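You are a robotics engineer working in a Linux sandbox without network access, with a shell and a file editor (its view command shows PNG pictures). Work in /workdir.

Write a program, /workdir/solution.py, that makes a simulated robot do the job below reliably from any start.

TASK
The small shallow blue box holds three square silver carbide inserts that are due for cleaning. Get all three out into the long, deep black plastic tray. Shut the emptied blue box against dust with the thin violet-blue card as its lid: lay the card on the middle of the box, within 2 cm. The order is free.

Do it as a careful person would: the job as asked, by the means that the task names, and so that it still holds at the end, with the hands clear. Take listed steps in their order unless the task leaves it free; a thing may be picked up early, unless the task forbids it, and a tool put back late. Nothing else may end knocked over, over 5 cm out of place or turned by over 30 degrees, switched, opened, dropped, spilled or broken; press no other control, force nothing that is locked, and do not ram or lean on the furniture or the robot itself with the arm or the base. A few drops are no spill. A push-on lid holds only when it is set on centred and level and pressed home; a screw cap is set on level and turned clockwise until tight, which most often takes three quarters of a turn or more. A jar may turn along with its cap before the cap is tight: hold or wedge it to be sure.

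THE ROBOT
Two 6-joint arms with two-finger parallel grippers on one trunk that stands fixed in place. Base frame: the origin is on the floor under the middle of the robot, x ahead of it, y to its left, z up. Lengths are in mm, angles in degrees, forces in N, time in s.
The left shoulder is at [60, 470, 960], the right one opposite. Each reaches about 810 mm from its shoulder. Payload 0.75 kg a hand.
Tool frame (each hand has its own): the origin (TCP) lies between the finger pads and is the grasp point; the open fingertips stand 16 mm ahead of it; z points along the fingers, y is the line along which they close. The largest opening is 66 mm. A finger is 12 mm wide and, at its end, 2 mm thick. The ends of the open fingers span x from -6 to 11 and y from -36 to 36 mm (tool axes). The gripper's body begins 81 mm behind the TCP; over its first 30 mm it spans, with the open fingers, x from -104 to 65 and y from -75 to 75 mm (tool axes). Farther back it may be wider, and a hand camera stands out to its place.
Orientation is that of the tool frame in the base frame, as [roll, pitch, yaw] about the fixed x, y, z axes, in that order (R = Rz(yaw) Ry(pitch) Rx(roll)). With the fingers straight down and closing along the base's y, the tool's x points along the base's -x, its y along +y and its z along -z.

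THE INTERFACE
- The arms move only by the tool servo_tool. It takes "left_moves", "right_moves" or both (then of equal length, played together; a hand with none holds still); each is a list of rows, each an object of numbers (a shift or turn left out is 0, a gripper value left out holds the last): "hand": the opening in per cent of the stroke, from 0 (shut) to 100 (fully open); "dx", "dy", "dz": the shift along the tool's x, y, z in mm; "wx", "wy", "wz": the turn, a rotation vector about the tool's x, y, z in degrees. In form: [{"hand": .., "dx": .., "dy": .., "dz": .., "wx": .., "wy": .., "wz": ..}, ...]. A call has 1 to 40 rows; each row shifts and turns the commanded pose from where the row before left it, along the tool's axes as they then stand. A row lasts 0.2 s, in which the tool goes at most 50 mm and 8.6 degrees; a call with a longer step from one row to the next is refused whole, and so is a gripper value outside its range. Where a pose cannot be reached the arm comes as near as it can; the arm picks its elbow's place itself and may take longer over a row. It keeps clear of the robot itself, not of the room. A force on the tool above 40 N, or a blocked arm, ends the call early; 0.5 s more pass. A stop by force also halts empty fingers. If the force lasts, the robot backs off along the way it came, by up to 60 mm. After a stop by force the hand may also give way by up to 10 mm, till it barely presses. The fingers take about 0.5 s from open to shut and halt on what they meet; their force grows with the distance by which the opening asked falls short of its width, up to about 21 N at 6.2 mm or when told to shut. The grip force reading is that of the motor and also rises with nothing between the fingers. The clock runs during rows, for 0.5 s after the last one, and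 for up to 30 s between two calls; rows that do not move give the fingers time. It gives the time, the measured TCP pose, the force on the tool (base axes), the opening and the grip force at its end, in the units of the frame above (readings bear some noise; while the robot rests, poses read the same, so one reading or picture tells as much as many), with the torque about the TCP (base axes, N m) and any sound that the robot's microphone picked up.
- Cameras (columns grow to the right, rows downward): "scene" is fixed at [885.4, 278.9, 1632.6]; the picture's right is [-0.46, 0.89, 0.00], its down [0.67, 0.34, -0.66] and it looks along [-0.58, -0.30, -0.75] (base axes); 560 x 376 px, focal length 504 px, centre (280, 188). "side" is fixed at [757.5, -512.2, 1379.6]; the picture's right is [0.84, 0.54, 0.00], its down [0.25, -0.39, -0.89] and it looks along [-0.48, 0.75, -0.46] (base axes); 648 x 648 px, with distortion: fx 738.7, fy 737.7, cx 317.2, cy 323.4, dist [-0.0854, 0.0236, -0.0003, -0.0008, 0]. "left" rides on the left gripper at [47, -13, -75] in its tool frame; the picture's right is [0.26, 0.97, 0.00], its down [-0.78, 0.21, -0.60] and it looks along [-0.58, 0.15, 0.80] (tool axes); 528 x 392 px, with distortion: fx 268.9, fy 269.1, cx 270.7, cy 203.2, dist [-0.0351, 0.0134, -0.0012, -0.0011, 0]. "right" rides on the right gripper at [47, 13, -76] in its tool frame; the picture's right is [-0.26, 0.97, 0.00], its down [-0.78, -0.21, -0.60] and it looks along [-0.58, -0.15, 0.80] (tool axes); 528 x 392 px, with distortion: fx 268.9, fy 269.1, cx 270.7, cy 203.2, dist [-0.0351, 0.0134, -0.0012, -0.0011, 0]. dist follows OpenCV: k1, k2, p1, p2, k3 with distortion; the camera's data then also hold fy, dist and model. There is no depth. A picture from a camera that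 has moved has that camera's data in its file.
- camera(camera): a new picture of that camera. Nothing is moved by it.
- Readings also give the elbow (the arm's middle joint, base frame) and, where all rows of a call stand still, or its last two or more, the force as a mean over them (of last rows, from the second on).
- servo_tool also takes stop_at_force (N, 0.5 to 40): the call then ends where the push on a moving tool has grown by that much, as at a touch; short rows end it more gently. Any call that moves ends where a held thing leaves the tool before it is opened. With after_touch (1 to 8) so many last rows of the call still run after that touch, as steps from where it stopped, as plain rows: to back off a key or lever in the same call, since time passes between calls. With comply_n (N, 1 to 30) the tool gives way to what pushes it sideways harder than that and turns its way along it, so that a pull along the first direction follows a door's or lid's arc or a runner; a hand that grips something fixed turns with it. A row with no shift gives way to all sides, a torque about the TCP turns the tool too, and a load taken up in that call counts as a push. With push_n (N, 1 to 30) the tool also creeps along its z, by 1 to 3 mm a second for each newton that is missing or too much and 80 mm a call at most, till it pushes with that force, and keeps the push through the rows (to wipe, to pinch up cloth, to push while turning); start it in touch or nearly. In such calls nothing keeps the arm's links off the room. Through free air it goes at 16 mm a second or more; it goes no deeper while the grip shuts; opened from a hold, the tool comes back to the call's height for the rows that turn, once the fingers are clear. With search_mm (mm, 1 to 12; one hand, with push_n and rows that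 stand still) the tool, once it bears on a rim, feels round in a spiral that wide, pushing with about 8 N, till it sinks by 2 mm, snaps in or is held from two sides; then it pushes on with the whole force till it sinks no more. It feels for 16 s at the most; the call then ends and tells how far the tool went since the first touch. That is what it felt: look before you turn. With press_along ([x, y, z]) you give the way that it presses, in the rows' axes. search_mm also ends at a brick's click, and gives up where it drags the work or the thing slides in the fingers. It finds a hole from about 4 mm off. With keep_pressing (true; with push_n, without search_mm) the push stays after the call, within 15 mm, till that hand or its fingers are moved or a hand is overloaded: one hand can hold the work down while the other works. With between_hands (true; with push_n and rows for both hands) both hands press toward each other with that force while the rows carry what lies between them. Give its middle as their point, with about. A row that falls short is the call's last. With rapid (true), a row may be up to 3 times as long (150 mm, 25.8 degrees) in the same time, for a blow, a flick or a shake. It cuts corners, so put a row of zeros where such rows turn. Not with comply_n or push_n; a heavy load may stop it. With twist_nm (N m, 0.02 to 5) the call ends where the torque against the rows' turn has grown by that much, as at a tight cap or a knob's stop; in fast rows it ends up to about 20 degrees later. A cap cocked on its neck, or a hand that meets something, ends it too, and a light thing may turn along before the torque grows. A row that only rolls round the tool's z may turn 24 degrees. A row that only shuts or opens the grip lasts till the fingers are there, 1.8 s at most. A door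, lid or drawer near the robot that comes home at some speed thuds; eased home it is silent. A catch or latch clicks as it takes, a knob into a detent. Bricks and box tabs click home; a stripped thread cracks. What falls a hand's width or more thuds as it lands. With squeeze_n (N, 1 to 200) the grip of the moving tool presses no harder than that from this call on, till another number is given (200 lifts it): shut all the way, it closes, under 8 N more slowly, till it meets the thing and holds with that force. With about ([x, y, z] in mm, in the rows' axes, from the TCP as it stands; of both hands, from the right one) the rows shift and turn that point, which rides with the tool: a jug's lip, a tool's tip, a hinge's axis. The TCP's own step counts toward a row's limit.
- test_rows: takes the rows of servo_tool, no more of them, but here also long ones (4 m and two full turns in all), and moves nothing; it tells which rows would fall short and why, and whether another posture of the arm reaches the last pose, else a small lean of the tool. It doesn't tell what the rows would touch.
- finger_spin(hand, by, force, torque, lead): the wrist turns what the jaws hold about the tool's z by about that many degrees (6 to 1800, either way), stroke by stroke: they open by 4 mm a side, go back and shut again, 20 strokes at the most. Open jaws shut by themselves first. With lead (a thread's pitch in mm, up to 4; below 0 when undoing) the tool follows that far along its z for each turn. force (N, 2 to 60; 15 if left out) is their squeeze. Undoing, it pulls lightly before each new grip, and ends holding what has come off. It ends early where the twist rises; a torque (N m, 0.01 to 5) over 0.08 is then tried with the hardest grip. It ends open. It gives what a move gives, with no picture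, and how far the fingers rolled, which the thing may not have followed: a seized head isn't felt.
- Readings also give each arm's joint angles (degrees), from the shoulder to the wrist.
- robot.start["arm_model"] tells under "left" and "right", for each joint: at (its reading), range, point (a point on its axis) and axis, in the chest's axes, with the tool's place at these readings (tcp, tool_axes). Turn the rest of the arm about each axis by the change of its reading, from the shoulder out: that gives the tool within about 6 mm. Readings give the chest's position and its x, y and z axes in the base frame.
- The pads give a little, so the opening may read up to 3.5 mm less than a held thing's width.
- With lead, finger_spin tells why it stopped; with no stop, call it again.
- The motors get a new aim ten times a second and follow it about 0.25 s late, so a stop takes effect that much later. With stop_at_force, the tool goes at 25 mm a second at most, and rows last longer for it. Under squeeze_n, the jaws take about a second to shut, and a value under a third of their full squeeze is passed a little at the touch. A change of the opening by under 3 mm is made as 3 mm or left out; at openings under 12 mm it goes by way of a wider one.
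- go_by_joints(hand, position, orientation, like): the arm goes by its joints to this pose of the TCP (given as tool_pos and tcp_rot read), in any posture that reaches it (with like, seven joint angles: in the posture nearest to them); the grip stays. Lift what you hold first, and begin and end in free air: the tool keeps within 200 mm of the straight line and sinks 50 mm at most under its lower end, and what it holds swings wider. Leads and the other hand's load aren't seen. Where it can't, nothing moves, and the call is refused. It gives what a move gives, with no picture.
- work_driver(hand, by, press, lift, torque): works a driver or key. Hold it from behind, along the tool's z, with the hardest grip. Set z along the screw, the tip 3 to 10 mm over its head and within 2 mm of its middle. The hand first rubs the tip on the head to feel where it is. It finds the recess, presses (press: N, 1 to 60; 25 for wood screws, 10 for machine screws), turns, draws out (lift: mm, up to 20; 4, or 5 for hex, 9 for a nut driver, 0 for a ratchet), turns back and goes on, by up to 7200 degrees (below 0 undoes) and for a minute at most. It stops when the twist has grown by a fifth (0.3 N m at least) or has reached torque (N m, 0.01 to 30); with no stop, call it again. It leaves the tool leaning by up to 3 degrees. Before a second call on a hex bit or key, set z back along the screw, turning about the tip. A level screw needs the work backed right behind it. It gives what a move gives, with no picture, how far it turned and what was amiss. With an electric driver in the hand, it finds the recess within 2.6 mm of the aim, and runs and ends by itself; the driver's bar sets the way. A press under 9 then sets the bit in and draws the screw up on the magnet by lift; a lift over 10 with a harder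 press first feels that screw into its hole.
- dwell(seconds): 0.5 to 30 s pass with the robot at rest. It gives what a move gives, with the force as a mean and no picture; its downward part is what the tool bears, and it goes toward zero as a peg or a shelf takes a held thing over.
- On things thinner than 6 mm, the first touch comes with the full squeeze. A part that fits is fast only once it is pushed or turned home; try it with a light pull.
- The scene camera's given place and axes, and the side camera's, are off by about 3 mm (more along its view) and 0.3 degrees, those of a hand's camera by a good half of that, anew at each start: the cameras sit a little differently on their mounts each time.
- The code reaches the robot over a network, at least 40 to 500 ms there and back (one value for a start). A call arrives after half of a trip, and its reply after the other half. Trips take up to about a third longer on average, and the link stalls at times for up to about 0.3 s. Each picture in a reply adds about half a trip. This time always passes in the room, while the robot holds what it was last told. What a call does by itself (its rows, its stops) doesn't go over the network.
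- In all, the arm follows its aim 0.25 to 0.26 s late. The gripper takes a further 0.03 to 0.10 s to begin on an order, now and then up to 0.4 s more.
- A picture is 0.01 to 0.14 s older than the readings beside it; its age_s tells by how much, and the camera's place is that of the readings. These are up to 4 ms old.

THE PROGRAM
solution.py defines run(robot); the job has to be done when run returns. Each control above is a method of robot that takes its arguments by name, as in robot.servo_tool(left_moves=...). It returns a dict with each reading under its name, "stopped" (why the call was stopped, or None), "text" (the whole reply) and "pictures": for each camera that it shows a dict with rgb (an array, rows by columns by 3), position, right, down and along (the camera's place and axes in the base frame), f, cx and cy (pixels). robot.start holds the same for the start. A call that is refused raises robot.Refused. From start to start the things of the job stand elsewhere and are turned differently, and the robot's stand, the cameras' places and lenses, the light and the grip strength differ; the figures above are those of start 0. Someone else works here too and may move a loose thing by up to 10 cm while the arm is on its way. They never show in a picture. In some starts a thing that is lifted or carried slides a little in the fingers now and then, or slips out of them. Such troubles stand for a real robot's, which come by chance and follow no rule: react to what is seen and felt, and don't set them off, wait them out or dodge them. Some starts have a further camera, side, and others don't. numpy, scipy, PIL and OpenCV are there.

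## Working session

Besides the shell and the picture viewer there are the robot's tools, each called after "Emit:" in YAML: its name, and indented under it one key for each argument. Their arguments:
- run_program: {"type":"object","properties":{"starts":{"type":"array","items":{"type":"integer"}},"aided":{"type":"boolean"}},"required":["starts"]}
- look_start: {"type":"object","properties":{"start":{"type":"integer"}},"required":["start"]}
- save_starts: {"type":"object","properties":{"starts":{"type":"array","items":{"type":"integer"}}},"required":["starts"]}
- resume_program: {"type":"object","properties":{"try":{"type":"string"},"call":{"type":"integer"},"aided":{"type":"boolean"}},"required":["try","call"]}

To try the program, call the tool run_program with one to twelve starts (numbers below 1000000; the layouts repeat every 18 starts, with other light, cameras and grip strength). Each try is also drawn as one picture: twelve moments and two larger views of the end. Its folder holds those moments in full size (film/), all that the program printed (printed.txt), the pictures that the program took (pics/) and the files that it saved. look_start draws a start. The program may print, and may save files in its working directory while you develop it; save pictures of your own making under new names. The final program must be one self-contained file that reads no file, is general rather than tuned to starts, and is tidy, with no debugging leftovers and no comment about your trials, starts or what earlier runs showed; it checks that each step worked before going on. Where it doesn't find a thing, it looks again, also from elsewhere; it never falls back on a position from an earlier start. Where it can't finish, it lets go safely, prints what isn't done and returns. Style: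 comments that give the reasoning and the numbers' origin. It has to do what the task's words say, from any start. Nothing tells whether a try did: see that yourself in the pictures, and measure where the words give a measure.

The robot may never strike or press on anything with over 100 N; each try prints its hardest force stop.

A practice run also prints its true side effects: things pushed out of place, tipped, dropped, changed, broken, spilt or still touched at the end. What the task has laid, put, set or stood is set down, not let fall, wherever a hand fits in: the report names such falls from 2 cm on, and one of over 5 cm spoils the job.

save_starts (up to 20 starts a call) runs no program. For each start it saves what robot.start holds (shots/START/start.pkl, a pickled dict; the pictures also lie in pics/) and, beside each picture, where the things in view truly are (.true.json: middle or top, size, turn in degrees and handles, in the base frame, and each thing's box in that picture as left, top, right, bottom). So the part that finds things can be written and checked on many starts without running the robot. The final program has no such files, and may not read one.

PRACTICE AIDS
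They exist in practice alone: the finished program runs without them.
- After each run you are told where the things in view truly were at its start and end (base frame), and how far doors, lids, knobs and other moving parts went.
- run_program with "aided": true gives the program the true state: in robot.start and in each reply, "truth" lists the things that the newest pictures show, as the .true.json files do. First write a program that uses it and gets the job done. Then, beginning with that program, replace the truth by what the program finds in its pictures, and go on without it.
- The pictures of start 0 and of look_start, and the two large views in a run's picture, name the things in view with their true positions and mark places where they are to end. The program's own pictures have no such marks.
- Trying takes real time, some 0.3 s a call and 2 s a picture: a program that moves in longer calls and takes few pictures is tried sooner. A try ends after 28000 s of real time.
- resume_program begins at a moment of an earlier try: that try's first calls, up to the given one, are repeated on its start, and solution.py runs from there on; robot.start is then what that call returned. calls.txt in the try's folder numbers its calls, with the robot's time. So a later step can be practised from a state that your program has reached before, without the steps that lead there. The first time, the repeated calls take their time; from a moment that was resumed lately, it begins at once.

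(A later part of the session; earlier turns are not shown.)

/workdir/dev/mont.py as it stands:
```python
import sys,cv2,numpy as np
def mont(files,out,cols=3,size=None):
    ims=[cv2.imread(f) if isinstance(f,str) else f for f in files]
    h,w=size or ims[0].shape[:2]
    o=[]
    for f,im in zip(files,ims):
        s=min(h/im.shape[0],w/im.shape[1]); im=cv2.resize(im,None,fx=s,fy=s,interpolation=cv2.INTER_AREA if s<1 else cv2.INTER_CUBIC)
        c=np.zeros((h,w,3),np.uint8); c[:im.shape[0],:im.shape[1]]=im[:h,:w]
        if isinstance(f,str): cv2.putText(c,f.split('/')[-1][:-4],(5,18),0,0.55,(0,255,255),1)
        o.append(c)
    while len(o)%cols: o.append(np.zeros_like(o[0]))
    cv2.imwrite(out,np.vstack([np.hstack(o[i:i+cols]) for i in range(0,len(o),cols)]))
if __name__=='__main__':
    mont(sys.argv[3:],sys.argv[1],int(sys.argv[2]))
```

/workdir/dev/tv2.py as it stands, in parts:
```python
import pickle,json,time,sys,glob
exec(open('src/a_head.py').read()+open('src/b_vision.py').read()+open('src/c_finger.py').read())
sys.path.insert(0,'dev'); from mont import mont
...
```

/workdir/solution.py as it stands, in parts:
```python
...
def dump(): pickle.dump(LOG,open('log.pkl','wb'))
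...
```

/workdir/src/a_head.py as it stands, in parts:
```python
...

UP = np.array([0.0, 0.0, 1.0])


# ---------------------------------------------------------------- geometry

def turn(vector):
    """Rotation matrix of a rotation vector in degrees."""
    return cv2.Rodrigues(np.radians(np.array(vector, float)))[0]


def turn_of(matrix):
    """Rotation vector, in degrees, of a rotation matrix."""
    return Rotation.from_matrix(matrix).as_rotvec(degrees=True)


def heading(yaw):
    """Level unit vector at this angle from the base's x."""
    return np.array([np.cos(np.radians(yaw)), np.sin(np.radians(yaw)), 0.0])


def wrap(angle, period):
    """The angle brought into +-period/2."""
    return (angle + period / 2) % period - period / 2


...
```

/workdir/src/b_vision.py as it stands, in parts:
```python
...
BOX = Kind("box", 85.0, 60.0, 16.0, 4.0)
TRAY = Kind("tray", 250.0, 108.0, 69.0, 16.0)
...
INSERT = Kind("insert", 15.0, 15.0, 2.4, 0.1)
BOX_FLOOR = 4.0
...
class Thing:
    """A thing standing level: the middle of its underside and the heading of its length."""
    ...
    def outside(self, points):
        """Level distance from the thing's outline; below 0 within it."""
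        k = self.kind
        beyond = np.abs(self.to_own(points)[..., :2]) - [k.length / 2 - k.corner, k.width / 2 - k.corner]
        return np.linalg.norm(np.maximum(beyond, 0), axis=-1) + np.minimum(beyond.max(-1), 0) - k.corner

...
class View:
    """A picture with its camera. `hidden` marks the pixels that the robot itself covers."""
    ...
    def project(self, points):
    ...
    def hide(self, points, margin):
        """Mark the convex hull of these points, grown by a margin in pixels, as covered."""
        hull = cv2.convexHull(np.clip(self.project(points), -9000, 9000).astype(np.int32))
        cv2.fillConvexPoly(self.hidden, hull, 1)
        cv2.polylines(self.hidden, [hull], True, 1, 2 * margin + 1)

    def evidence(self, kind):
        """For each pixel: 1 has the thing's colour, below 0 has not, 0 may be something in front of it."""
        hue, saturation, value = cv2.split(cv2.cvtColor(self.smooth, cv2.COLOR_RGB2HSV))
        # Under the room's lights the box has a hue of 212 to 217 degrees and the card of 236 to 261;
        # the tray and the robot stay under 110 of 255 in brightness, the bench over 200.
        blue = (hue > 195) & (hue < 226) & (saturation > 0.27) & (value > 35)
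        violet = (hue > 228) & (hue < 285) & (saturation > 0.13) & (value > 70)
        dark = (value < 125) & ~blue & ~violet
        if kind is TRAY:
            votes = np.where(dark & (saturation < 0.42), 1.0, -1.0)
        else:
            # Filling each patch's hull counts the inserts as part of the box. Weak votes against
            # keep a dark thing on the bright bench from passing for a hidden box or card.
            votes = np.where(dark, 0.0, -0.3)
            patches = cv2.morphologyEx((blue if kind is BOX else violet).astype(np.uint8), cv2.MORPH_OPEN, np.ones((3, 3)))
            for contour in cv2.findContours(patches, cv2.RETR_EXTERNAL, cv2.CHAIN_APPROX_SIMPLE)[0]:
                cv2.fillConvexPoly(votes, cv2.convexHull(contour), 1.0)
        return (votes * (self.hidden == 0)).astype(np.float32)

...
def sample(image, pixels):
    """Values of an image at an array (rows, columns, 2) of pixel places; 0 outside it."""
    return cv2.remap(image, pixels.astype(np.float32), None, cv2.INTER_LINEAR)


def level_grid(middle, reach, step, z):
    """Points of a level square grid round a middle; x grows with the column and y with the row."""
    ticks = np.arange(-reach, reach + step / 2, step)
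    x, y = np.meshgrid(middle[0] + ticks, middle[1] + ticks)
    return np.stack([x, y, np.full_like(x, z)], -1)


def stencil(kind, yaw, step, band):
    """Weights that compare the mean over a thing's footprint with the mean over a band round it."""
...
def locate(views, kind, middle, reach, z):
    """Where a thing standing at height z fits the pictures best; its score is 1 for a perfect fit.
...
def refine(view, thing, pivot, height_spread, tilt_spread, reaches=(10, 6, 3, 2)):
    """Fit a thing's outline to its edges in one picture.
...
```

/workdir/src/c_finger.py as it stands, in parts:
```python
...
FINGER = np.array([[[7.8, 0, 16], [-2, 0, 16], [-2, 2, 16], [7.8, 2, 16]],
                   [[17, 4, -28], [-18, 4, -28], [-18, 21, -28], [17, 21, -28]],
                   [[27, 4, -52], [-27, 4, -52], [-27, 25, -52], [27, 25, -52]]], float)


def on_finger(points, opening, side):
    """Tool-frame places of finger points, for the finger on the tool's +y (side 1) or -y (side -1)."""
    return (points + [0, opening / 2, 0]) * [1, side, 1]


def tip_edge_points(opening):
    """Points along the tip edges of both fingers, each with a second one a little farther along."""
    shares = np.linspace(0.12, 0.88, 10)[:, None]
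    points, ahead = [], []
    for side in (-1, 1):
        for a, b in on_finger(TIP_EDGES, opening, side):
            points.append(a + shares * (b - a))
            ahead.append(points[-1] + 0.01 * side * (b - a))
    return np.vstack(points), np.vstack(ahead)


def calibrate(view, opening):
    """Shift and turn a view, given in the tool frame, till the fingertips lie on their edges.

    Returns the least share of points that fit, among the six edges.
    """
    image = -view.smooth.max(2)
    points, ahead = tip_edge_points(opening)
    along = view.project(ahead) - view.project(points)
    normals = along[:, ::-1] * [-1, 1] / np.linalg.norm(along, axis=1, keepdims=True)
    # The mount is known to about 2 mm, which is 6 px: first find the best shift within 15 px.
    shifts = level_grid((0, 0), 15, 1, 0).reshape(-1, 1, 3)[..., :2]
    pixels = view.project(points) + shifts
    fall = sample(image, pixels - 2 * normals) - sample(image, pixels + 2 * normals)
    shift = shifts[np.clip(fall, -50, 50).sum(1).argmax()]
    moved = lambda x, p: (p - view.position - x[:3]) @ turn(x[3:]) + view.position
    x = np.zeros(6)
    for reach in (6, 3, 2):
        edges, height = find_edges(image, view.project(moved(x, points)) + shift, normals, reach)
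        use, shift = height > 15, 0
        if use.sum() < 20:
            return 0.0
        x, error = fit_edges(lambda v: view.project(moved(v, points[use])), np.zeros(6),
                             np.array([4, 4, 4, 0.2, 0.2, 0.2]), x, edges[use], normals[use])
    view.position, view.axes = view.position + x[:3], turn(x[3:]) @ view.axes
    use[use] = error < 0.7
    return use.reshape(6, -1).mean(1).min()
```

View /workdir/pics/a.png

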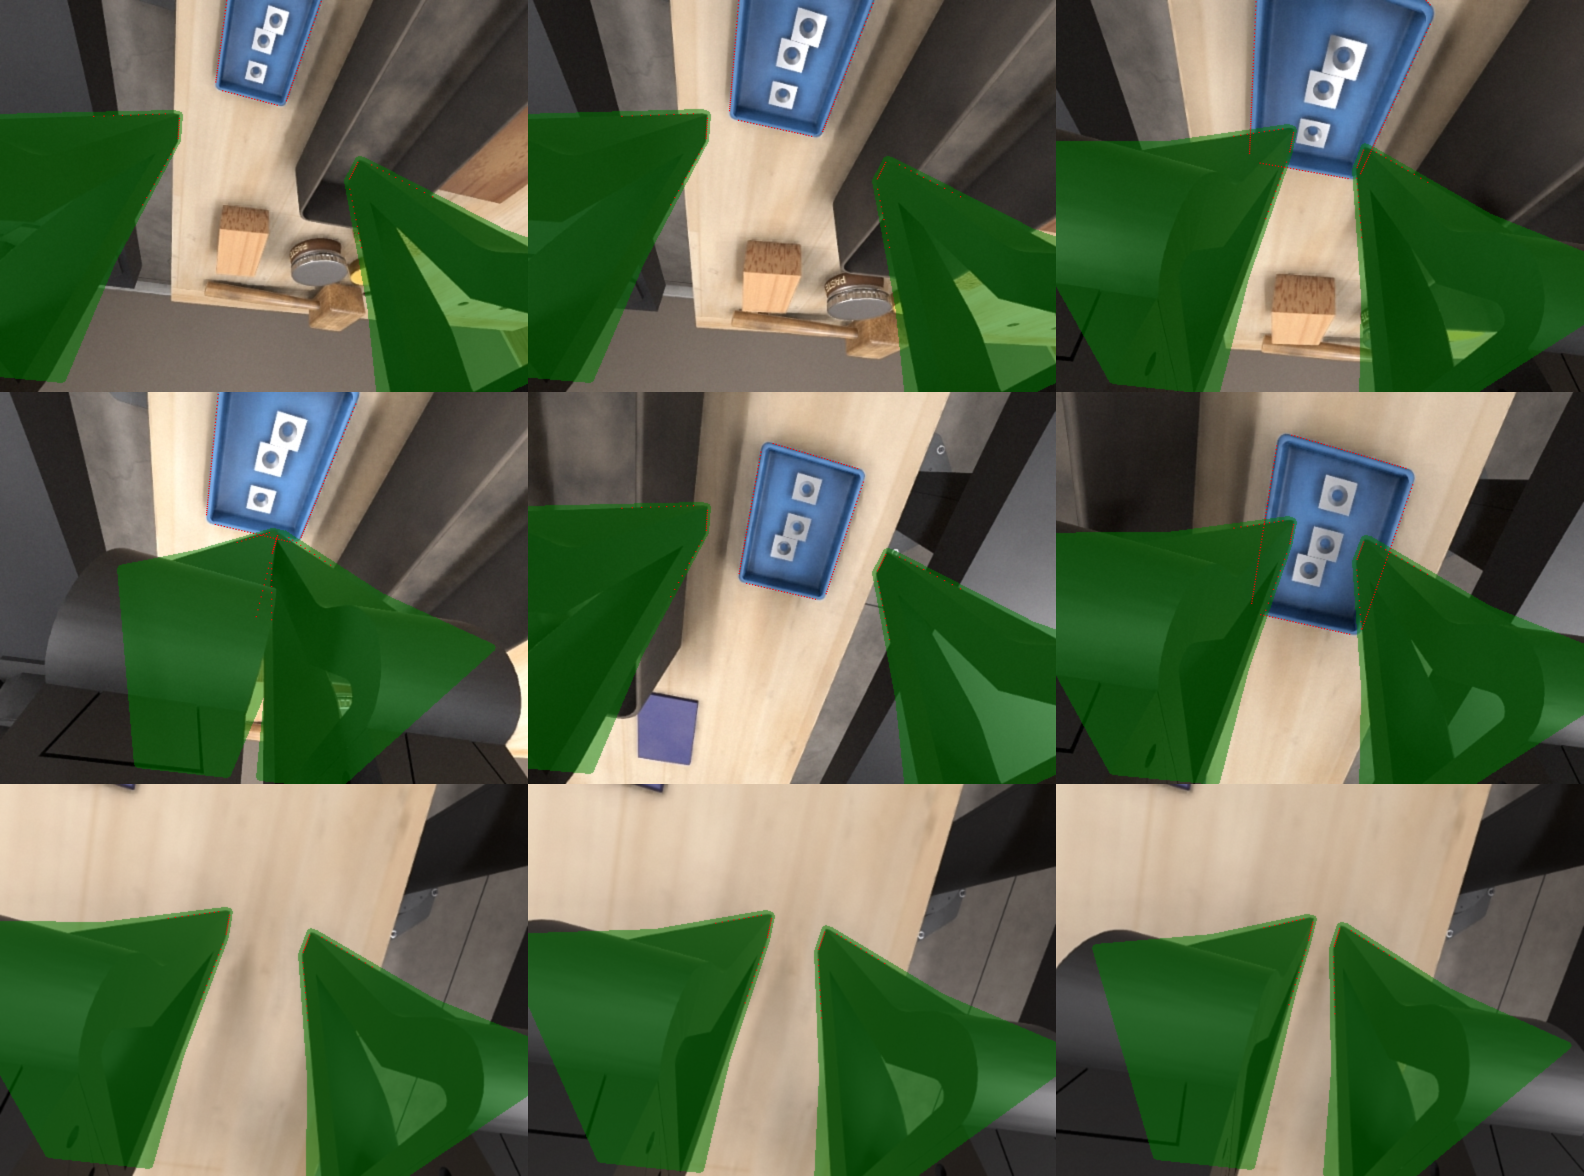

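```bash
cd /workdir; python3 - <<'E'
s=open('src/b_vision.py').read()
s+='''

def find_inserts(view, middle, reach, z, most):
    """Up to `most` inserts lying at height z round a middle, the clearest first."""
    step = 0.5
    grid = level_grid(middle, reach, step, z)
    votes = sample(view.evidence(INSERT), view.project(grid + UP * INSERT.height))
    stencils = {yaw: stencil(INSERT, yaw, step, 2.0) for yaw in range(0, 90, 6)}
    found = []
    while len(found) < most:
        best = Thing(INSERT, middle, 0)
        for yaw, weights in stencils.items():
            _, score, _, (column, row) = cv2.minMaxLoc(cv2.filter2D(votes, -1, weights, borderType=cv2.BORDER_CONSTANT))
            if score > best.score:
                best = Thing(INSERT, grid[row, column], yaw, score)
        if best.score < 0.4:
            break
        # Inserts may touch: blanking this one lets its neighbour stand out.
        votes[best.outside(grid) < 0.5] = -1
        insert, _ = refine(view, best, view.position, 0.01, 0.01, (3, 2))
        if insert.score > 0.4:
            found.append(insert)
    return found
'''
s=s.replace('''        if kind is TRAY:
            votes = np.where(dark & (saturation < 0.42), 1.0, -1.0)
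''','''        if kind is TRAY:
            votes = np.where(dark & (saturation < 0.42), 1.0, -1.0)
        elif kind is INSERT:
            votes = np.where((saturation < 0.22) & (value > 110), 1.0, -1.0)
''')
open('src/b_vision.py','w').write(s)
s=open('src/c_finger.py').read()
s=s.replace('[-27, 25, -52], [27, 25, -52]]]','[-27, 27, -52], [27, 27, -52]]]')
s=s.replace('''def on_finger(''','''# The middle between the two fingertips' ends: the point by which the hand is steered.
TIP = np.array([2.9, 0.0, 16.0])
TIP_HALF_WIDTH = 4.9
STROKE = 66.0
# Lowest corners of the gripper's rail and of the housings before and behind it, within the given
# envelope (x from -104 to 65, y within 75, from 81 behind the TCP).
BODY = np.array([[x, side * y, z] for side in (-1, 1) for x, y, z in
                 ((25, 75, -78), (-25, 75, -78), (30, 50, -78), (-30, 50, -78),
                  (65, 25, -75), (45, 25, -68), (-104, 22, -81), (-65, 22, -81))], float)


def on_finger(''')
s=s.replace('''def tip_edge_points(''','''def gripper_points(opening):
    """Points on the gripper's surface, from TIP along the tool's axes, close enough to check clearances."""
    rings = [FINGER[0] + share * (FINGER[1] - FINGER[0]) for share in (0, 0.05, 0.15, 0.27, 0.4, 0.6, 0.8)]
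    rings += [FINGER[1] + share * (FINGER[2] - FINGER[1]) for share in (0, 0.25, 0.5, 0.75, 1)]
    rings += [FINGER[2] - [0, 0, back] for back in (8, 16)]
    rings = np.array(rings)
    finger = np.vstack([rings, (rings + np.roll(rings, 1, axis=1)) / 2]).reshape(-1, 3)
    return np.vstack([on_finger(finger, opening, -1), on_finger(finger, opening, 1), BODY]) - TIP


def tip_edge_points(''')
s=s.replace('''    Returns the least share of points that fit, among the six edges.''','''    Returns the share of edge points that fit, on the finger where it is lower.''')
s=s.replace('return use.reshape(6, -1).mean(1).min()','return use.reshape(2, -1).mean(1).min()')
open('src/c_finger.py','w').write(s)
E
cat > src/d_arm.py <<'E'


# ---------------------------------------------------------------- the arms

class Pose:
    """The place of TIP, the heading of the tool's x, and a level rotation vector that tilts the hand."""

    def __init__(self, tip, yaw, tilt=(0, 0, 0)):
        self.tip, self.yaw, self.tilt = np.array(tip, float), float(yaw), np.array(tilt, float)
        self.axes = turn(self.tilt) @ np.column_stack([heading(yaw), heading(yaw - 90), -UP])

    @classmethod
    def of(cls, tip, axes):
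        axis = np.cross(-UP, axes[:, 2])
        tilt = axis / max(np.linalg.norm(axis), 1e-9) * np.degrees(np.arccos(np.clip(-axes[2, 2], -1, 1)))
        x = turn(-tilt) @ axes[:, 0]
        return cls(tip, np.degrees(np.arctan2(x[1], x[0])), tilt)

    def shifted(self, by):
        return Pose(self.tip + by, self.yaw, self.tilt)

    def at_height(self, z):
        return self.shifted(UP * (z - self.tip[2]))


class Chain:
    """Kinematics of one arm's six turning joints, from the robot's own arm model."""

    def __init__(self, start, side):
        model = start["arm_model"][side]
        chest, frame = np.array(start["chest position"]), np.array(start["chest axes"])
        self.used = [i for i, (low, high) in enumerate(model["range"]) if high > low]
        self.rest = np.array(model["at"])[self.used]
        self.range = np.array(model["range"])[self.used]
        self.points = np.array(model["point"])[self.used] @ frame + chest
        self.hinges = np.array(model["axis"])[self.used] @ frame
        self.tcp = np.array(model["tcp"]) @ frame + chest
        self.axes = Rotation.from_matrix((np.array(model["tool_axes"]) @ frame).T).as_matrix()
        shoulder, elbow, wrist = self.points[[1, 2, 4]]
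        self.shoulder, self.hand_length = shoulder, np.linalg.norm(self.tcp - wrist)
        self.stretch = np.linalg.norm(elbow - shoulder) + np.linalg.norm(wrist - elbow)

    def forward(self, joints):
        """The TCP's place and axes, and each joint's point and axis."""
        rotation, shift, points, hinges = np.eye(3), np.zeros(3), [], []
        for point, hinge, angle in zip(self.points, self.hinges, joints - self.rest):
            points.append(rotation @ point + shift)
            hinges.append(rotation @ hinge)
            step = turn(hinge * angle)
            shift, rotation = shift + rotation @ (point - step @ point), rotation @ step
        return rotation @ self.tcp + shift, rotation @ self.axes, np.array(points), np.array(hinges)

    def inverse(self, tcp, axes, near):
        """Joint angles for a pose, found by damped Newton steps from a posture near it."""
        joints = np.array(near, float)
        for _ in range(50):
            place, rotation, points, hinges = self.forward(joints)
            error = np.r_[tcp - place, turn_of(axes @ rotation.T)]
            if np.abs(error).max() < 0.005:
                break
            slope = np.vstack([np.radians(np.cross(hinges, place - points)).T, hinges.T])
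            step = np.linalg.solve(slope.T @ slope + 1e-3 * np.eye(6), slope.T @ error)
            joints += step * min(1.0, 15 / max(np.abs(step).max(), 1e-9))
        return joints


class Arm:
    """One arm, steered in joint space so that each joint's friction can be made up for."""

    # Friction holds a joint short of its aim. These are the leads that it needs going up and going
    # down, measured with slow sweeps; each free move improves them.
    LEAD_UP = (0.15, 0.5, 0.1, 0.15, 0.25, 0.15)
    LEAD_DOWN = (-0.12, -1.8, -0.3, -0.05, -0.25, -0.25)
    # Errors that shift the fingertips by under 0.4 mm aren't worth a new aim.
    SMALL = np.array([0.04, 0.08, 0.06, 0.12, 0.1, 0.3])

    def __init__(self, robot, side):
        self.robot, self.side = robot, side
        self.chain = Chain(robot.start, side)
        self.lead = np.array([self.LEAD_DOWN, self.LEAD_UP])
        self.skew = np.eye(3)       # turns the read orientation into the true one
        self.mounts = []            # (weight, place, axes) of the camera in the tool frame
        self.read(robot.start)
        self.aim = self.joints.copy()
        self.home = self.pose()

    def read(self, reply):
        self.tcp = np.array(reply[self.side + "_tool_pos"], float)
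        self.axes = Rotation.from_euler("xyz", reply[self.side + "_tcp_rot"], degrees=True).as_matrix()
        self.opening = reply[self.side + "_opening"]
        self.joints = self.chain.inverse(self.tcp, self.axes, np.array(reply[self.side + "_joint angles"])[self.chain.used])

    def pose(self):
        axes = self.skew @ self.axes
        return Pose.of(self.tcp + axes @ TIP, axes)

    def bearing(self, point):
        return np.degrees(np.arctan2(*(point - self.chain.shoulder)[1::-1]))

    def twist(self, pose):
        """About the angle that the last joint needs: 0 with the tool's x toward the shoulder."""
        return wrap(pose.yaw - 180 - self.bearing(pose.tip), 360)

    def spare(self, pose):
        """How much farther the wrist could go with the elbow still bent by 26 degrees."""
        wrist = pose.tip - pose.axes @ TIP - self.chain.hand_length * self.skew.T @ pose.axes[:, 2]
        return self.chain.stretch * np.cos(np.radians(13)) - np.linalg.norm(wrist - self.chain.shoulder)

    def leaned(self, pose):
        """The pose, with the fingers pointing outward as much as is needed to reach it."""
        outward = heading(self.bearing(pose.tip) - 90)
        for extra in range(60):
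            tried = Pose(pose.tip, pose.yaw, pose.tilt + extra * outward)
            if self.spare(tried) >= 0:
                return tried
        raise Trouble("the %s arm can't reach (%.0f, %.0f, %.0f)" % (self.side, *pose.tip))

    def joints_for(self, pose, near):
        return self.chain.inverse(pose.tip - pose.axes @ TIP, self.skew.T @ pose.axes, near)

    def send(self, aims, rest=0, opening=None, **options):
        """Play joint aims as rows of servo_tool, then stand still for `rest` rows."""
        rows = []
        tcp, axes = self.chain.forward(self.aim)[:2]
        for aim in aims:
            next_tcp, next_axes = self.chain.forward(aim)[:2]
            rotation = turn_of(axes.T @ next_axes)
            # A change of lead can make a step longer than a row may be (50 mm, 8.6 degrees).
            parts = int(max(np.linalg.norm(next_tcp - tcp) / 48, np.linalg.norm(rotation) / 8.4)) + 1
            for part in range(parts):
                shift = (axes @ turn(rotation * part / parts)).T @ (next_tcp - tcp) / parts
                rows.append(dict(zip(("dx", "dy", "dz", "wx", "wy", "wz"), map(float, np.r_[shift, rotation / parts]))))
            tcp, axes, self.aim = next_tcp, next_axes, aim
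        rows += [{"dx": 0.0} for _ in range(rest)]
        if opening is not None:
            rows[0]["hand"] = float(np.clip(100 * opening / STROKE, 0, 100))
        for first in range(0, len(rows), 40):
            reply = self.robot.servo_tool(**{self.side + "_moves": rows[first:first + 40]}, **options)
            self.read(reply)
            if reply["stopped"]:
                self.aim = self.joints.copy()
                raise Stopped(reply["stopped"])

    def drive(self, pose, speed=150.0, opening=None, learn=True):
        """One straight move, at `speed` mm/s."""
        start = self.pose()
        # Turning by way of the last joint's middle keeps it off its stops.
        swing = self.twist(pose) - self.twist(start) + self.bearing(pose.tip) - self.bearing(start.tip)
        count = 1 + int(max(np.linalg.norm(pose.tip - start.tip) / (0.2 * speed),
                            (abs(swing) + np.linalg.norm(pose.tilt - start.tilt)) / 7))
        before, wanted, aim, aims = self.joints, self.joints, self.aim, []
        expected, way = self.joints.copy(), np.zeros(6, int)
        for share in np.arange(1, count + 1) / count:
            wanted = self.joints_for(Pose(start.tip + share * (pose.tip - start.tip), start.yaw + share * swing,
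                                          start.tilt + share * (pose.tilt - start.tilt)), wanted)
            moves = np.abs(wanted - expected) > self.SMALL
            way[moves] = np.sign(wanted - expected)[moves]
            expected[moves] = wanted[moves]
            aim = np.where(moves, wanted + np.where(way > 0, self.lead[1], self.lead[0]), aim)
            aims.append(aim)
        self.send(aims, 2, opening)
        if learn:
            for joint in np.flatnonzero(way):
                self.lead[int(way[joint] > 0), joint] += 0.5 * np.clip(expected[joint] - self.joints[joint], -1, 1)

    def go(self, pose, within=4.0, speed=150.0, opening=None):
        """Move through free air till the readings put the tip this near the pose (twice that in height)."""
        pose = self.leaned(pose)
        for _ in range(6):
            self.drive(pose, speed, opening)
            error = self.pose().tip - pose.tip
            if np.linalg.norm(error * [1, 1, 0.5]) < within:
                break

    def grip(self, opening, **options):
        self.send([], 4, opening, **options)

    def touch(self, floor, deepest):
        """Go down from near `floor` until the tip stays behind its aim. False if it never does."""
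        pose = self.pose()
        offset = self.aim - self.joints
        for z in np.arange(min(floor - 2, pose.tip[2] - 4), floor - deepest, -2.0):
            self.send([self.joints_for(pose.at_height(z), self.joints) + offset], 2)
            if self.pose().tip[2] - z > 3.0:
                return True
        return False

    def look(self, empty=True):
        """A picture from the hand camera, placed by the calibrated mount and the known skew."""
        view = View(self.robot.camera(camera=self.side)["pictures"][self.side])
        view.position, view.axes = self.axes.T @ (view.position - self.tcp), self.axes.T @ view.axes
        if empty and self.opening > 20:
            share = calibrate(view, self.opening)
            if share > 0.5:
                # A wide opening measures the camera's distance best.
                self.mounts.append(((share * self.opening) ** 2, view.position, view.axes))
        if self.mounts:
            weights, places, axes = zip(*self.mounts)
            view.position = np.average(places, 0, weights)
            view.axes = Rotation.from_matrix(axes).mean(weights).as_matrix()
        for side in (-1, 1):
            finger = on_finger(FINGER, self.opening, side)
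            view.hide(finger[:2].reshape(-1, 3), 1)
            view.hide(finger[1:].reshape(-1, 3), 2)
        axes = self.skew @ self.axes
        view.position, view.axes = self.tcp + axes @ view.position, axes @ view.axes
        return view

    def level_by(self, view, thing, height_spread=8.0, tilt_spread=3.0):
        """Fit a thing in this arm's view, and take from it the hand's true tilt."""
        fitted, correction = refine(view, thing, self.tcp, height_spread, tilt_spread)
        if fitted.score < 0.35:
            return None
        self.skew = correction @ self.skew
        view.position, view.axes = self.tcp + correction @ (view.position - self.tcp), correction @ view.axes
        return fitted

    def hide_in(self, view):
        """Mark this arm as covering part of a fixed camera's picture."""
        points = self.chain.forward(self.joints)[2]
        cube = np.array(np.meshgrid(*[(-1, 1)] * 3)).reshape(3, -1).T
        for a, b in ((points[0] - 60 * UP, points[2]), (points[2], points[4]), (points[4], points[5])):
            for share in np.linspace(0, 1, 8):
                centre = a + share * (b - a)
                if (centre - view.position) @ view.axes[:, 2] > 80:
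                    view.hide(centre + 45 * cube, 2)
        gripper = np.vstack([gripper_points(self.opening) + TIP, BODY - 40 * UP])
        view.hide(self.tcp + gripper @ (self.skew @ self.axes).T, 4)
E
python3 - <<'E'
s=open('/workdir/src/a_head.py').read()
s=s.replace('''UP = np.array([0.0, 0.0, 1.0])
''','''UP = np.array([0.0, 0.0, 1.0])


class Trouble(Exception):
    """A step that didn't work."""


class Stopped(Trouble):
    """A move that the robot ended early."""
''')
open('/workdir/src/a_head.py','w').write(s)
E
cat > dev/wrap.py <<'E'


# ---- development wrapper
import pickle, traceback
np.set_printoptions(suppress=True, linewidth=200, precision=1)
LOG = []
class Spy:
    def __init__(self, robot):
        self._r = robot; self.start = robot.start; self.Refused = robot.Refused; LOG.append(('start', None, robot.start))
    def __getattr__(self, name):
        f = getattr(self._r, name)
        def call(**k):
            r = f(**k)
            LOG.append(('servo', (k.get('left_moves') or k.get('right_moves'), k), r) if name == 'servo_tool' else (name, k.get('camera'), r))
            if r.get('stopped'): print('   STOPPED', len(LOG) - 1, r['stopped'])
            snd = [l for l in r['text'].split('\n') if 'sound' in l or 'heard' in l]
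            if snd: print('   SOUND', len(LOG) - 1, snd)
            return r
        return call
def dbg(*a): print('[%d]' % (len(LOG) - 1), *a)
_run = run
def run(robot):
    try:
        _run(Spy(robot))
    finally:
        pickle.dump(LOG, open('log.pkl', 'wb'))
E
cat > dev/exp4.py <<'E'
def run(robot):
    L=Arm(robot,'left'); R=Arm(robot,'right')
    vs=[View(robot.start['pictures'][c]) for c in ('scene','side') if c in robot.start['pictures']]
    box=locate(vs,BOX,(450,0),380,880); tray=locate(vs,TRAY,(450,0),380,880)
    R.go(Pose([260,-380,1120],180),10)
    L.go(Pose(box.foot+UP*120,-90),opening=50)
    def see():
        nonlocal box
        v=L.look(); b=L.level_by(v,locate([v],BOX,box.foot,30,box.foot[2])); box=b
        ins=find_inserts(v,box.foot,50,box.foot[2]+BOX_FLOOR,3)
        p=L.pose(); dbg(b,round(b.score,2),'skew',turn_of(L.skew),'tip',p.tip,round(p.yaw,1),p.tilt,'op',L.opening,[(i.foot[:2],round(wrap(i.yaw,90),1),round(i.score,2)) for i in ins])
        return ins
    ins=see()
    for k in range(3):
        t=min(ins,key=lambda i:i.foot[1]) if k!=1 else max(ins,key=lambda i:i.foot[1])
        off=np.array([0,1.5 if k==1 else 0,0])
        lean=(0,10,20)[k]
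        def plan(t):
            yaw=-90+wrap(t.yaw,90); return Pose(t.foot+off+UP*TIP_HALF_WIDTH*np.sin(np.radians(lean)),yaw,lean*heading(yaw-90))
        for h in (30,6):
            for a in range(3):
                L.go(plan(t).shifted(UP*h),0.8 if h<10 else 2,60,24)
                ins=see(); t=min(ins,key=lambda i:np.linalg.norm(i.foot-t.foot))
                e=L.pose().tip-plan(t).tip; dbg('   err',e,'lead',L.lead.ravel())
                if np.linalg.norm(e[:2])<(1.0 if h<10 else 2): break
        dbg('touch',L.touch(plan(t).tip[2],12)); see()
        L.grip(0,squeeze_n=10); see()
        p=L.pose()
        L.go(p.shifted(UP*25),4,40); see()
        L.go(p.at_height(880+90),4,100)
        d=Pose([tray.foot[0],tray.foot[1]+30*k,880+90],-90)
        L.go(d,3); v=L.look(False); dbg('tray',locate([v],TRAY,tray.foot,60,box.foot[2]),'op',L.opening)
        L.go(d.at_height(box.foot[2]+14),2,60)
        dbg('touch',L.touch(box.foot[2]+8,16),L.pose().tip,L.pose().tilt); L.look(False)
        L.grip(22); L.go(L.pose().at_height(880+95),4,60); L.look(False)
        L.go(Pose(box.foot+UP*95,-90),opening=30)
        ins=see()
E
cat > build.sh <<'E'
#!/bin/bash
cd /workdir; cat src/a_head.py src/b_vision.py src/c_finger.py src/d_arm.py "$@" > solution.py; python3 -m py_compile solution.py; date
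E
chmod +x build.sh; ./build.sh dev/exp4.py dev/wrap.py
```

```text
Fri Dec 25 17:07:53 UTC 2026
```

Emit:
run_program:
  starts: [1]
  aided: true

```text
start 1: the program crashed; ended at 108 s after 87 calls; force stops 0; side effects: none; picture: runs/005_start1/film.png
truly, at the start (base frame, mm): carbide insert middle [340.0, 6.0, 885.0], turned -90.0 degrees; green wet grinder trough middle [460.0, 30.0, 914.0], turned 0.0 degrees; carbide insert middle [345.0, 45.0, 885.0], turned -90.0 degrees; carbide insert middle [340.0, 30.0, 885.0], turned -90.0 degrees; diamond hone card middle [415.0, 254.0, 882.0], turned -90.0 degrees; insert tray middle [340.0, 30.0, 888.0], turned -90.0 degrees; beech blank middle [374.0, -230.0, 900.0], turned -85.0 degrees; wax tin lid middle [504.0, -250.0, 916.0], turned -90.0 degrees; wax tin middle [504.0, -250.0, 899.0], turned -90.0 degrees; polishing block middle [584.0, 140.0, 896.0], turned -5.0 degrees; sanding block middle [584.0, -150.0, 895.0], turned -5.0 degrees; walnut panel middle [609.0, 10.0, 889.0], turned -90.0 degrees; worn carbide insert middle [579.0, 470.0, 954.0], turned -108.0 degrees; star wrench middle [690.0, 260.0, 889.0], turned -90.0 degrees; helical cutterhead middle [579.0, 480.0, 923.0], turned -90.0 degrees
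truly, at the end (base frame, mm): carbide insert middle [459.0, 31.0, 885.0], turned -90.0 degrees; green wet grinder trough middle [460.0, 30.0, 914.0], turned 0.0 degrees; carbide insert middle [463.0, 57.0, 885.0], turned -89.0 degrees; carbide insert middle [346.0, 29.0, 885.0], turned -90.0 degrees; diamond hone card middle [415.0, 254.0, 882.0], turned -90.0 degrees; insert tray middle [347.0, 29.0, 888.0], turned -90.0 degrees; polishing block middle [584.0, 140.0, 896.0], turned -5.0 degrees; walnut panel middle [609.0, 10.0, 889.0], turned -90.0 degrees; beech blank middle [374.0, -230.0, 900.0], turned -85.0 degrees; sanding block middle [584.0, -150.0, 895.0], turned -5.0 degrees; wax tin middle [504.0, -250.0, 899.0], turned -90.0 degrees; wax tin lid middle [504.0, -250.0, 916.0], turned -90.0 degrees; star wrench middle [690.0, 260.0, 889.0], turned -90.0 degrees; wooden mallet middle [494.0, -410.0, 910.0], turned 2.0 degrees; beeswax puck middle [614.0, -270.0, 891.0], turned -90.0 degrees
] tip [347.7  45.4 889. ] -90.7 [-10.5   0.2   0. ] op 14.3 [(array([346.5,  30. ]), 0.7, np.float64(1.0))]
[59] box at (347.3, 30.1, 883.9), turned 90.5 0.48 skew [ 2.4 -2.9 -0. ] tip [348.   46.6 913.1] -90.4 [-10.2  -0.    0. ] op 14.3 [(array([345.7,  30.3]), 0.4, np.float64(1.0))]
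[62] tray tray at (483.6, 105.6, 883.9), turned 67.0 op 13.9
[64] touch True [461.8  58.3 894.8] [-1.1 -0.9  0. ]
[71] box at (345.5, 31.4, 882.6), turned 89.0 0.88 skew [ 2.2 -3.5 -0. ] tip [346.5  32.  978.9] -90.1 [-0.2 -0.7  0. ] op 30.3 [(array([344.,  32.]), -1.0, np.float64(1.0))]
[73] box at (349.4, 30.5, 885.8), turned 90.7 0.66 skew [ 2.6 -2.7 -0. ] tip [345.   31.9 920. ] -91.0 [-19.7   0.7   0. ] op 24.1 [(array([347.8,  30.6]), 0.8, np.float64(0.8))]
[73]    err [-2.9  1.2 28.6] lead [ 0.  -1.8 -0.2 -0.2 -0.1 -0.1  0.3  0.3 -0.   0.2  0.5  0.1]
[75] box at (349.3, 30.5, 885.5), turned 90.8 0.66 skew [ 2.5 -2.6 -0. ] tip [347.   32.3 920.1] -89.5 [-19.5   0.2   0. ] op 24.1 [(array([347.8,  30.6]), 0.6, np.float64(1.0))]
[75]    err [-0.8  1.7 28.9] lead [ 0.  -1.9 -0.2 -0.1 -0.4 -0.1  0.4  0.3 -0.   0.2  0.5  0.2]
[78] box at (350.0, 30.6, 885.2), turned 91.0 0.59 skew [ 2.6 -2.4 -0. ] tip [347.5  31.3 897.1] -89.6 [-19.8  -0.2   0. ] op 24.1 [(array([348.4,  30.7]), 1.0, np.float64(1.0))]
[78]    err [-0.9  0.6  6.2] lead [-0.  -1.9 -0.2  0.  -0.3  0.   0.3  0.4  0.   0.1  0.5  0.2]
[83] box at (349.9, 30.6, 885.4), turned 91.0 0.59 skew [ 2.6 -2.5 -0. ] tip [348.2  31.  896.5] -88.9 [-19.9  -0.3   0. ] op 24.1 [(array([348.4,  30.7]), 1.0, np.float64(1.0))]
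[83]    err [-0.2  0.3  5.4] lead [ 0.  -1.9 -0.2  0.  -0.4  0.   0.2  0.4  0.1  0.1  0.3  0.3]
[84] touch True
[85] box at (349.8, 30.6, 885.5), turned 91.0 0.62 skew [ 2.6 -2.6 -0. ] tip [349.5  29.1 896.5] -89.0 [-20.6  -0.8   0. ] op 24.1 [(array([348.3,  30.8]), 0.9, np.float64(1.0))]
Traceback (most recent call last):
  File "solution.py", line 660, in run
    _run(Spy(robot))
    ~~~~^^^^^^^^^^^^
  File "solution.py", line 626, in run
    L.grip(0,squeeze_n=10); see()
                            ~~~^^
  File "solution.py", line 609, in see
    ins=find_inserts(v,box.foot,50,box.foot[2]+BOX_FLOOR,3)
                       ^^^^^^^^
AttributeError: 'NoneType' object has no attribute 'foot'
```

```bash
cd /workdir; sed -e 's/np.float64//g; s/array//g' runs/005_start1/printed.txt | grep -v '^ *File\|^    ' | head -48 | cut -c1-230; ls runs/005_start1/pics/*left.png | xargs -n1 basename | tr '\n' ' '
```

```text
[3] box at (337.2, 33.4, 881.2), turned 88.5 0.94 skew [ 2.1 -3.3  0. ] tip [341.1  32.2 999.9] -90.0 [ 2.3 -3.3  0. ] op 50.0 [(([336.6,   9.4]), -1.4, (1.0)), (([337.2,  33.7]), -1.5, (0.85)), (([342.6,  49. ]), -0.9, (0.83))]
[6] box at (338.8, 34.6, 882.8), turned 89.5 0.51 skew [ 3.3 -3.7 -0. ] tip [337.5   8.9 914.4] -91.6 [ 1.3 -0.4  0. ] op 24.1 [(([338.6,  10. ]), -0.5, (1.0)), (([338.8,  35. ]), -0.2, (0.77)), (([343.7,  50.2]), -0.2, (0.5))]
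[6]    err [-1.1 -1.1 27.7] lead [-0.1 -2.  -0.1 -0.1 -0.5 -0.2  0.1  0.1  0.8  0.2  0.1  0.2]
[9] box at (339.1, 33.8, 883.2), turned 89.6 0.44 skew [ 3.  -3.4 -0. ] tip [338.5  10.6 892.1] -90.4 [-0.   0.5  0. ] op 24.1 [(([343.9,  49.5]), 0.6, (0.68)), (([338.8,  34.5]), 0.2, (0.72))]
[9]    err [ -0.2 -23.9   4.9] lead [-0.1 -2.2  0.1 -0.1 -0.4 -0.2  0.1  0.1  0.7  0.3 -0.1  0.2]
[11] box at (338.7, 31.9, 883.0), turned 90.2 0.52 skew [ 2.3 -3.4 -0. ] tip [339.4  34.7 892.8] -89.9 [-0.7  0.   0. ] op 24.1 [(([338.6,   8.1]), 0.2, (1.0))]
[11]    err [ 0.8 26.6  5.9] lead [-0.1 -2.2  0.1 -0.1 -0.4 -0.1  0.1  0.1  0.7  0.3 -0.1  0.2]
[15] box at (338.9, 33.9, 883.0), turned 90.0 0.45 skew [ 2.9 -3.9 -0. ] tip [338.6   8.2 892.9] -89.7 [ 0.6 -0.6  0. ] op 24.1 [(([338.9,   9.7]), -0.0, (1.0)), (([344. ,  49.6]), 0.1, (0.66)), (([338.9,  34.7]), 0.3, (0.74))]
[15]    err [-0.3 -1.5  5.9] lead [-0.1 -2.2 -0.5  0.  -0.4 -0.1  0.2  0.4  0.7  0.4  0.4  0.3]
[17] touch True
[18] box at (338.8, 33.4, 882.8), turned 90.0 0.47 skew [ 2.8 -3.8 -0. ] tip [338.2   6.3 887.1] -89.7 [ 0.2 -0.3  0. ] op 24.1 [(([343.9,  49.1]), 0.6, (0.67)), (([338.8,  34.5]), 0.3, (0.72))]
[20] box at (343.4, 32.5, 883.1), turned 89.9 0.4 skew [ 2.7 -3.5 -0. ] tip [338.    5.3 887.4] -89.7 [ 0.1 -0.1  0. ] op 14.3 []
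[22] box at (343.4, 33.7, 882.7), turned 89.5 0.46 skew [ 3.3 -3.5 -0. ] tip [337.7   5.9 913.2] -89.4 [ 0.8  0.1 -0. ] op 14.3 []
[25] tray tray at (462.0, 37.2, 882.7), turned 87.0 op 14.3
[31] touch True [459.1  31.9 888.3] [-4.2 -3.9  0. ]
[37] box at (342.6, 31.8, 882.9), turned 89.1 0.91 skew [ 2.4 -3.5 -0. ] tip [343.8  32.8 979.8] -89.8 [-1.5 -0.6  0. ] op 30.3 [(([341.7,  32.3]), -0.9, (0.86)), (([347. ,  47.7]), -0.3, (0.86))]
[43] box at (344.2, 30.7, 884.0), turned 90.3 0.51 skew [ 2.6 -3.  -0. ] tip [347.   50.4 916.5] -90.5 [-9.5  0.8  0. ] op 24.1 [(([343.1,  30.6]), 0.1, (1.0)), (([348.1,  46.5]), -0.4, (1.0))]
[43]    err [-1.1  2.4 27.7] lead [ 0.  -2.1 -0.4 -0.  -0.4 -0.2  0.3  0.4  0.5  0.2  0.3  0.2]
[46] box at (344.3, 30.6, 883.9), turned 90.3 0.52 skew [ 2.6 -2.9 -0. ] tip [348.   47.7 920.3] -90.6 [-10.1   0.    0. ] op 24.1 [(([343.2,  30.5]), 0.2, (1.0)), (([348.2,  46.4]), -0.5, (0.95))]
[46]    err [-0.2 -0.2 31.5] lead [ 0.  -2.  -0.4 -0.  -0.2 -0.2  0.3  0.5  0.5  0.2  0.3  0.3]
[52] box at (344.7, 30.7, 884.0), turned 90.6 0.43 skew [ 2.5 -2.8 -0. ] tip [348.6  47.7 895.7] -90.5 [-10.2   0.1   0. ] op 24.1 [(([343.6,  30.7]), 0.6, (1.0)), (([348.5,  46.6]), 0.3, (0.94))]
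[52]    err [ 0.1 -0.4  6.8] lead [ 0.1 -1.8 -0.5 -0.   0.  -0.2  0.3  0.5  0.4  0.2  0.3  0.3]
[54] touch True
[55] box at (345.1, 30.2, 884.1), turned 90.7 0.42 skew [ 2.6 -2.8 -0. ] tip [348.8  46.  889.4] -90.4 [-10.4  -0.1   0. ] op 24.1 [(([344. ,  30.2]), 0.7, (1.0))]
[57] box at (348.1, 29.8, 883.7), turned 90.7 0.39 skew [ 2.4 -2.7 -0. ] tip [347.7  45.4 889. ] -90.7 [-10.5   0.2   0. ] op 14.3 [(([346.5,  30. ]), 0.7, (1.0))]
[59] box at (347.3, 30.1, 883.9), turned 90.5 0.48 skew [ 2.4 -2.9 -0. ] tip [348.   46.6 913.1] -90.4 [-10.2  -0.    0. ] op 14.3 [(([345.7,  30.3]), 0.4, (1.0))]
[62] tray tray at (483.6, 105.6, 883.9), turned 67.0 op 13.9
[64] touch True [461.8  58.3 894.8] [-1.1 -0.9  0. ]
[71] box at (345.5, 31.4, 882.6), turned 89.0 0.88 skew [ 2.2 -3.5 -0. ] tip [346.5  32.  978.9] -90.1 [-0.2 -0.7  0. ] op 30.3 [(([344.,  32.]), -1.0, (1.0))]
[73] box at (349.4, 30.5, 885.8), turned 90.7 0.66 skew [ 2.6 -2.7 -0. ] tip [345.   31.9 920. ] -91.0 [-19.7   0.7   0. ] op 24.1 [(([347.8,  30.6]), 0.8, (0.8))]
[73]    err [-2.9  1.2 28.6] lead [ 0.  -1.8 -0.2 -0.2 -0.1 -0.1  0.3  0.3 -0.   0.2  0.5  0.1]
[75] box at (349.3, 30.5, 885.5), turned 90.8 0.66 skew [ 2.5 -2.6 -0. ] tip [347.   32.3 920.1] -89.5 [-19.5   0.2   0. ] op 24.1 [(([347.8,  30.6]), 0.6, (1.0))]
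[75]    err [-0.8  1.7 28.9] lead [ 0.  -1.9 -0.2 -0.1 -0.4 -0.1  0.4  0.3 -0.   0.2  0.5  0.2]
[78] box at (350.0, 30.6, 885.2), turned 91.0 0.59 skew [ 2.6 -2.4 -0. ] tip [347.5  31.3 897.1] -89.6 [-19.8  -0.2   0. ] op 24.1 [(([348.4,  30.7]), 1.0, (1.0))]
[78]    err [-0.9  0.6  6.2] lead [-0.  -1.9 -0.2  0.  -0.3  0.   0.3  0.4  0.   0.1  0.5  0.2]
[83] box at (349.9, 30.6, 885.4), turned 91.0 0.59 skew [ 2.6 -2.5 -0. ] tip [348.2  31.  896.5] -88.9 [-19.9  -0.3   0. ] op 24.1 [(([348.4,  30.7]), 1.0, (1.0))]
[83]    err [-0.2  0.3  5.4] lead [ 0.  -1.9 -0.2  0.  -0.4  0.   0.2  0.4  0.1  0.1  0.3  0.3]
[84] touch True
[85] box at (349.8, 30.6, 885.5), turned 91.0 0.62 skew [ 2.6 -2.6 -0. ] tip [349.5  29.1 896.5] -89.0 [-20.6  -0.8   0. ] op 24.1 [(([348.3,  30.8]), 0.9, (1.0))]
Traceback (most recent call last):
AttributeError: 'NoneType' object has no attribute 'foot'
000_left.png 004_left.png 007_left.png 011_left.png 013_left.png 018_left.png 022_left.png 024_left.png 026_left.png 030_left.png 039_left.png 042_left.png 045_left.png 052_left.png 056_left.png 063_left.png 066_left.png 069_left.png 071_left.png 075_left.png 078_left.png 083_left.png 086_left.png 088_left.png 090_left.png 094_left.png 100_left.png 102_left.png 105_left.png 
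```

```bash
cd /workdir; p=runs/005_start1/pics; python3 dev/mont.py pics/a.png 3 $p/011_left.png $p/022_left.png $p/024_left.png $p/030_left.png $p/039_left.png $p/042_left.png $p/075_left.png $p/102_left.png $p/105_left.png
```

```text
(no output)
```

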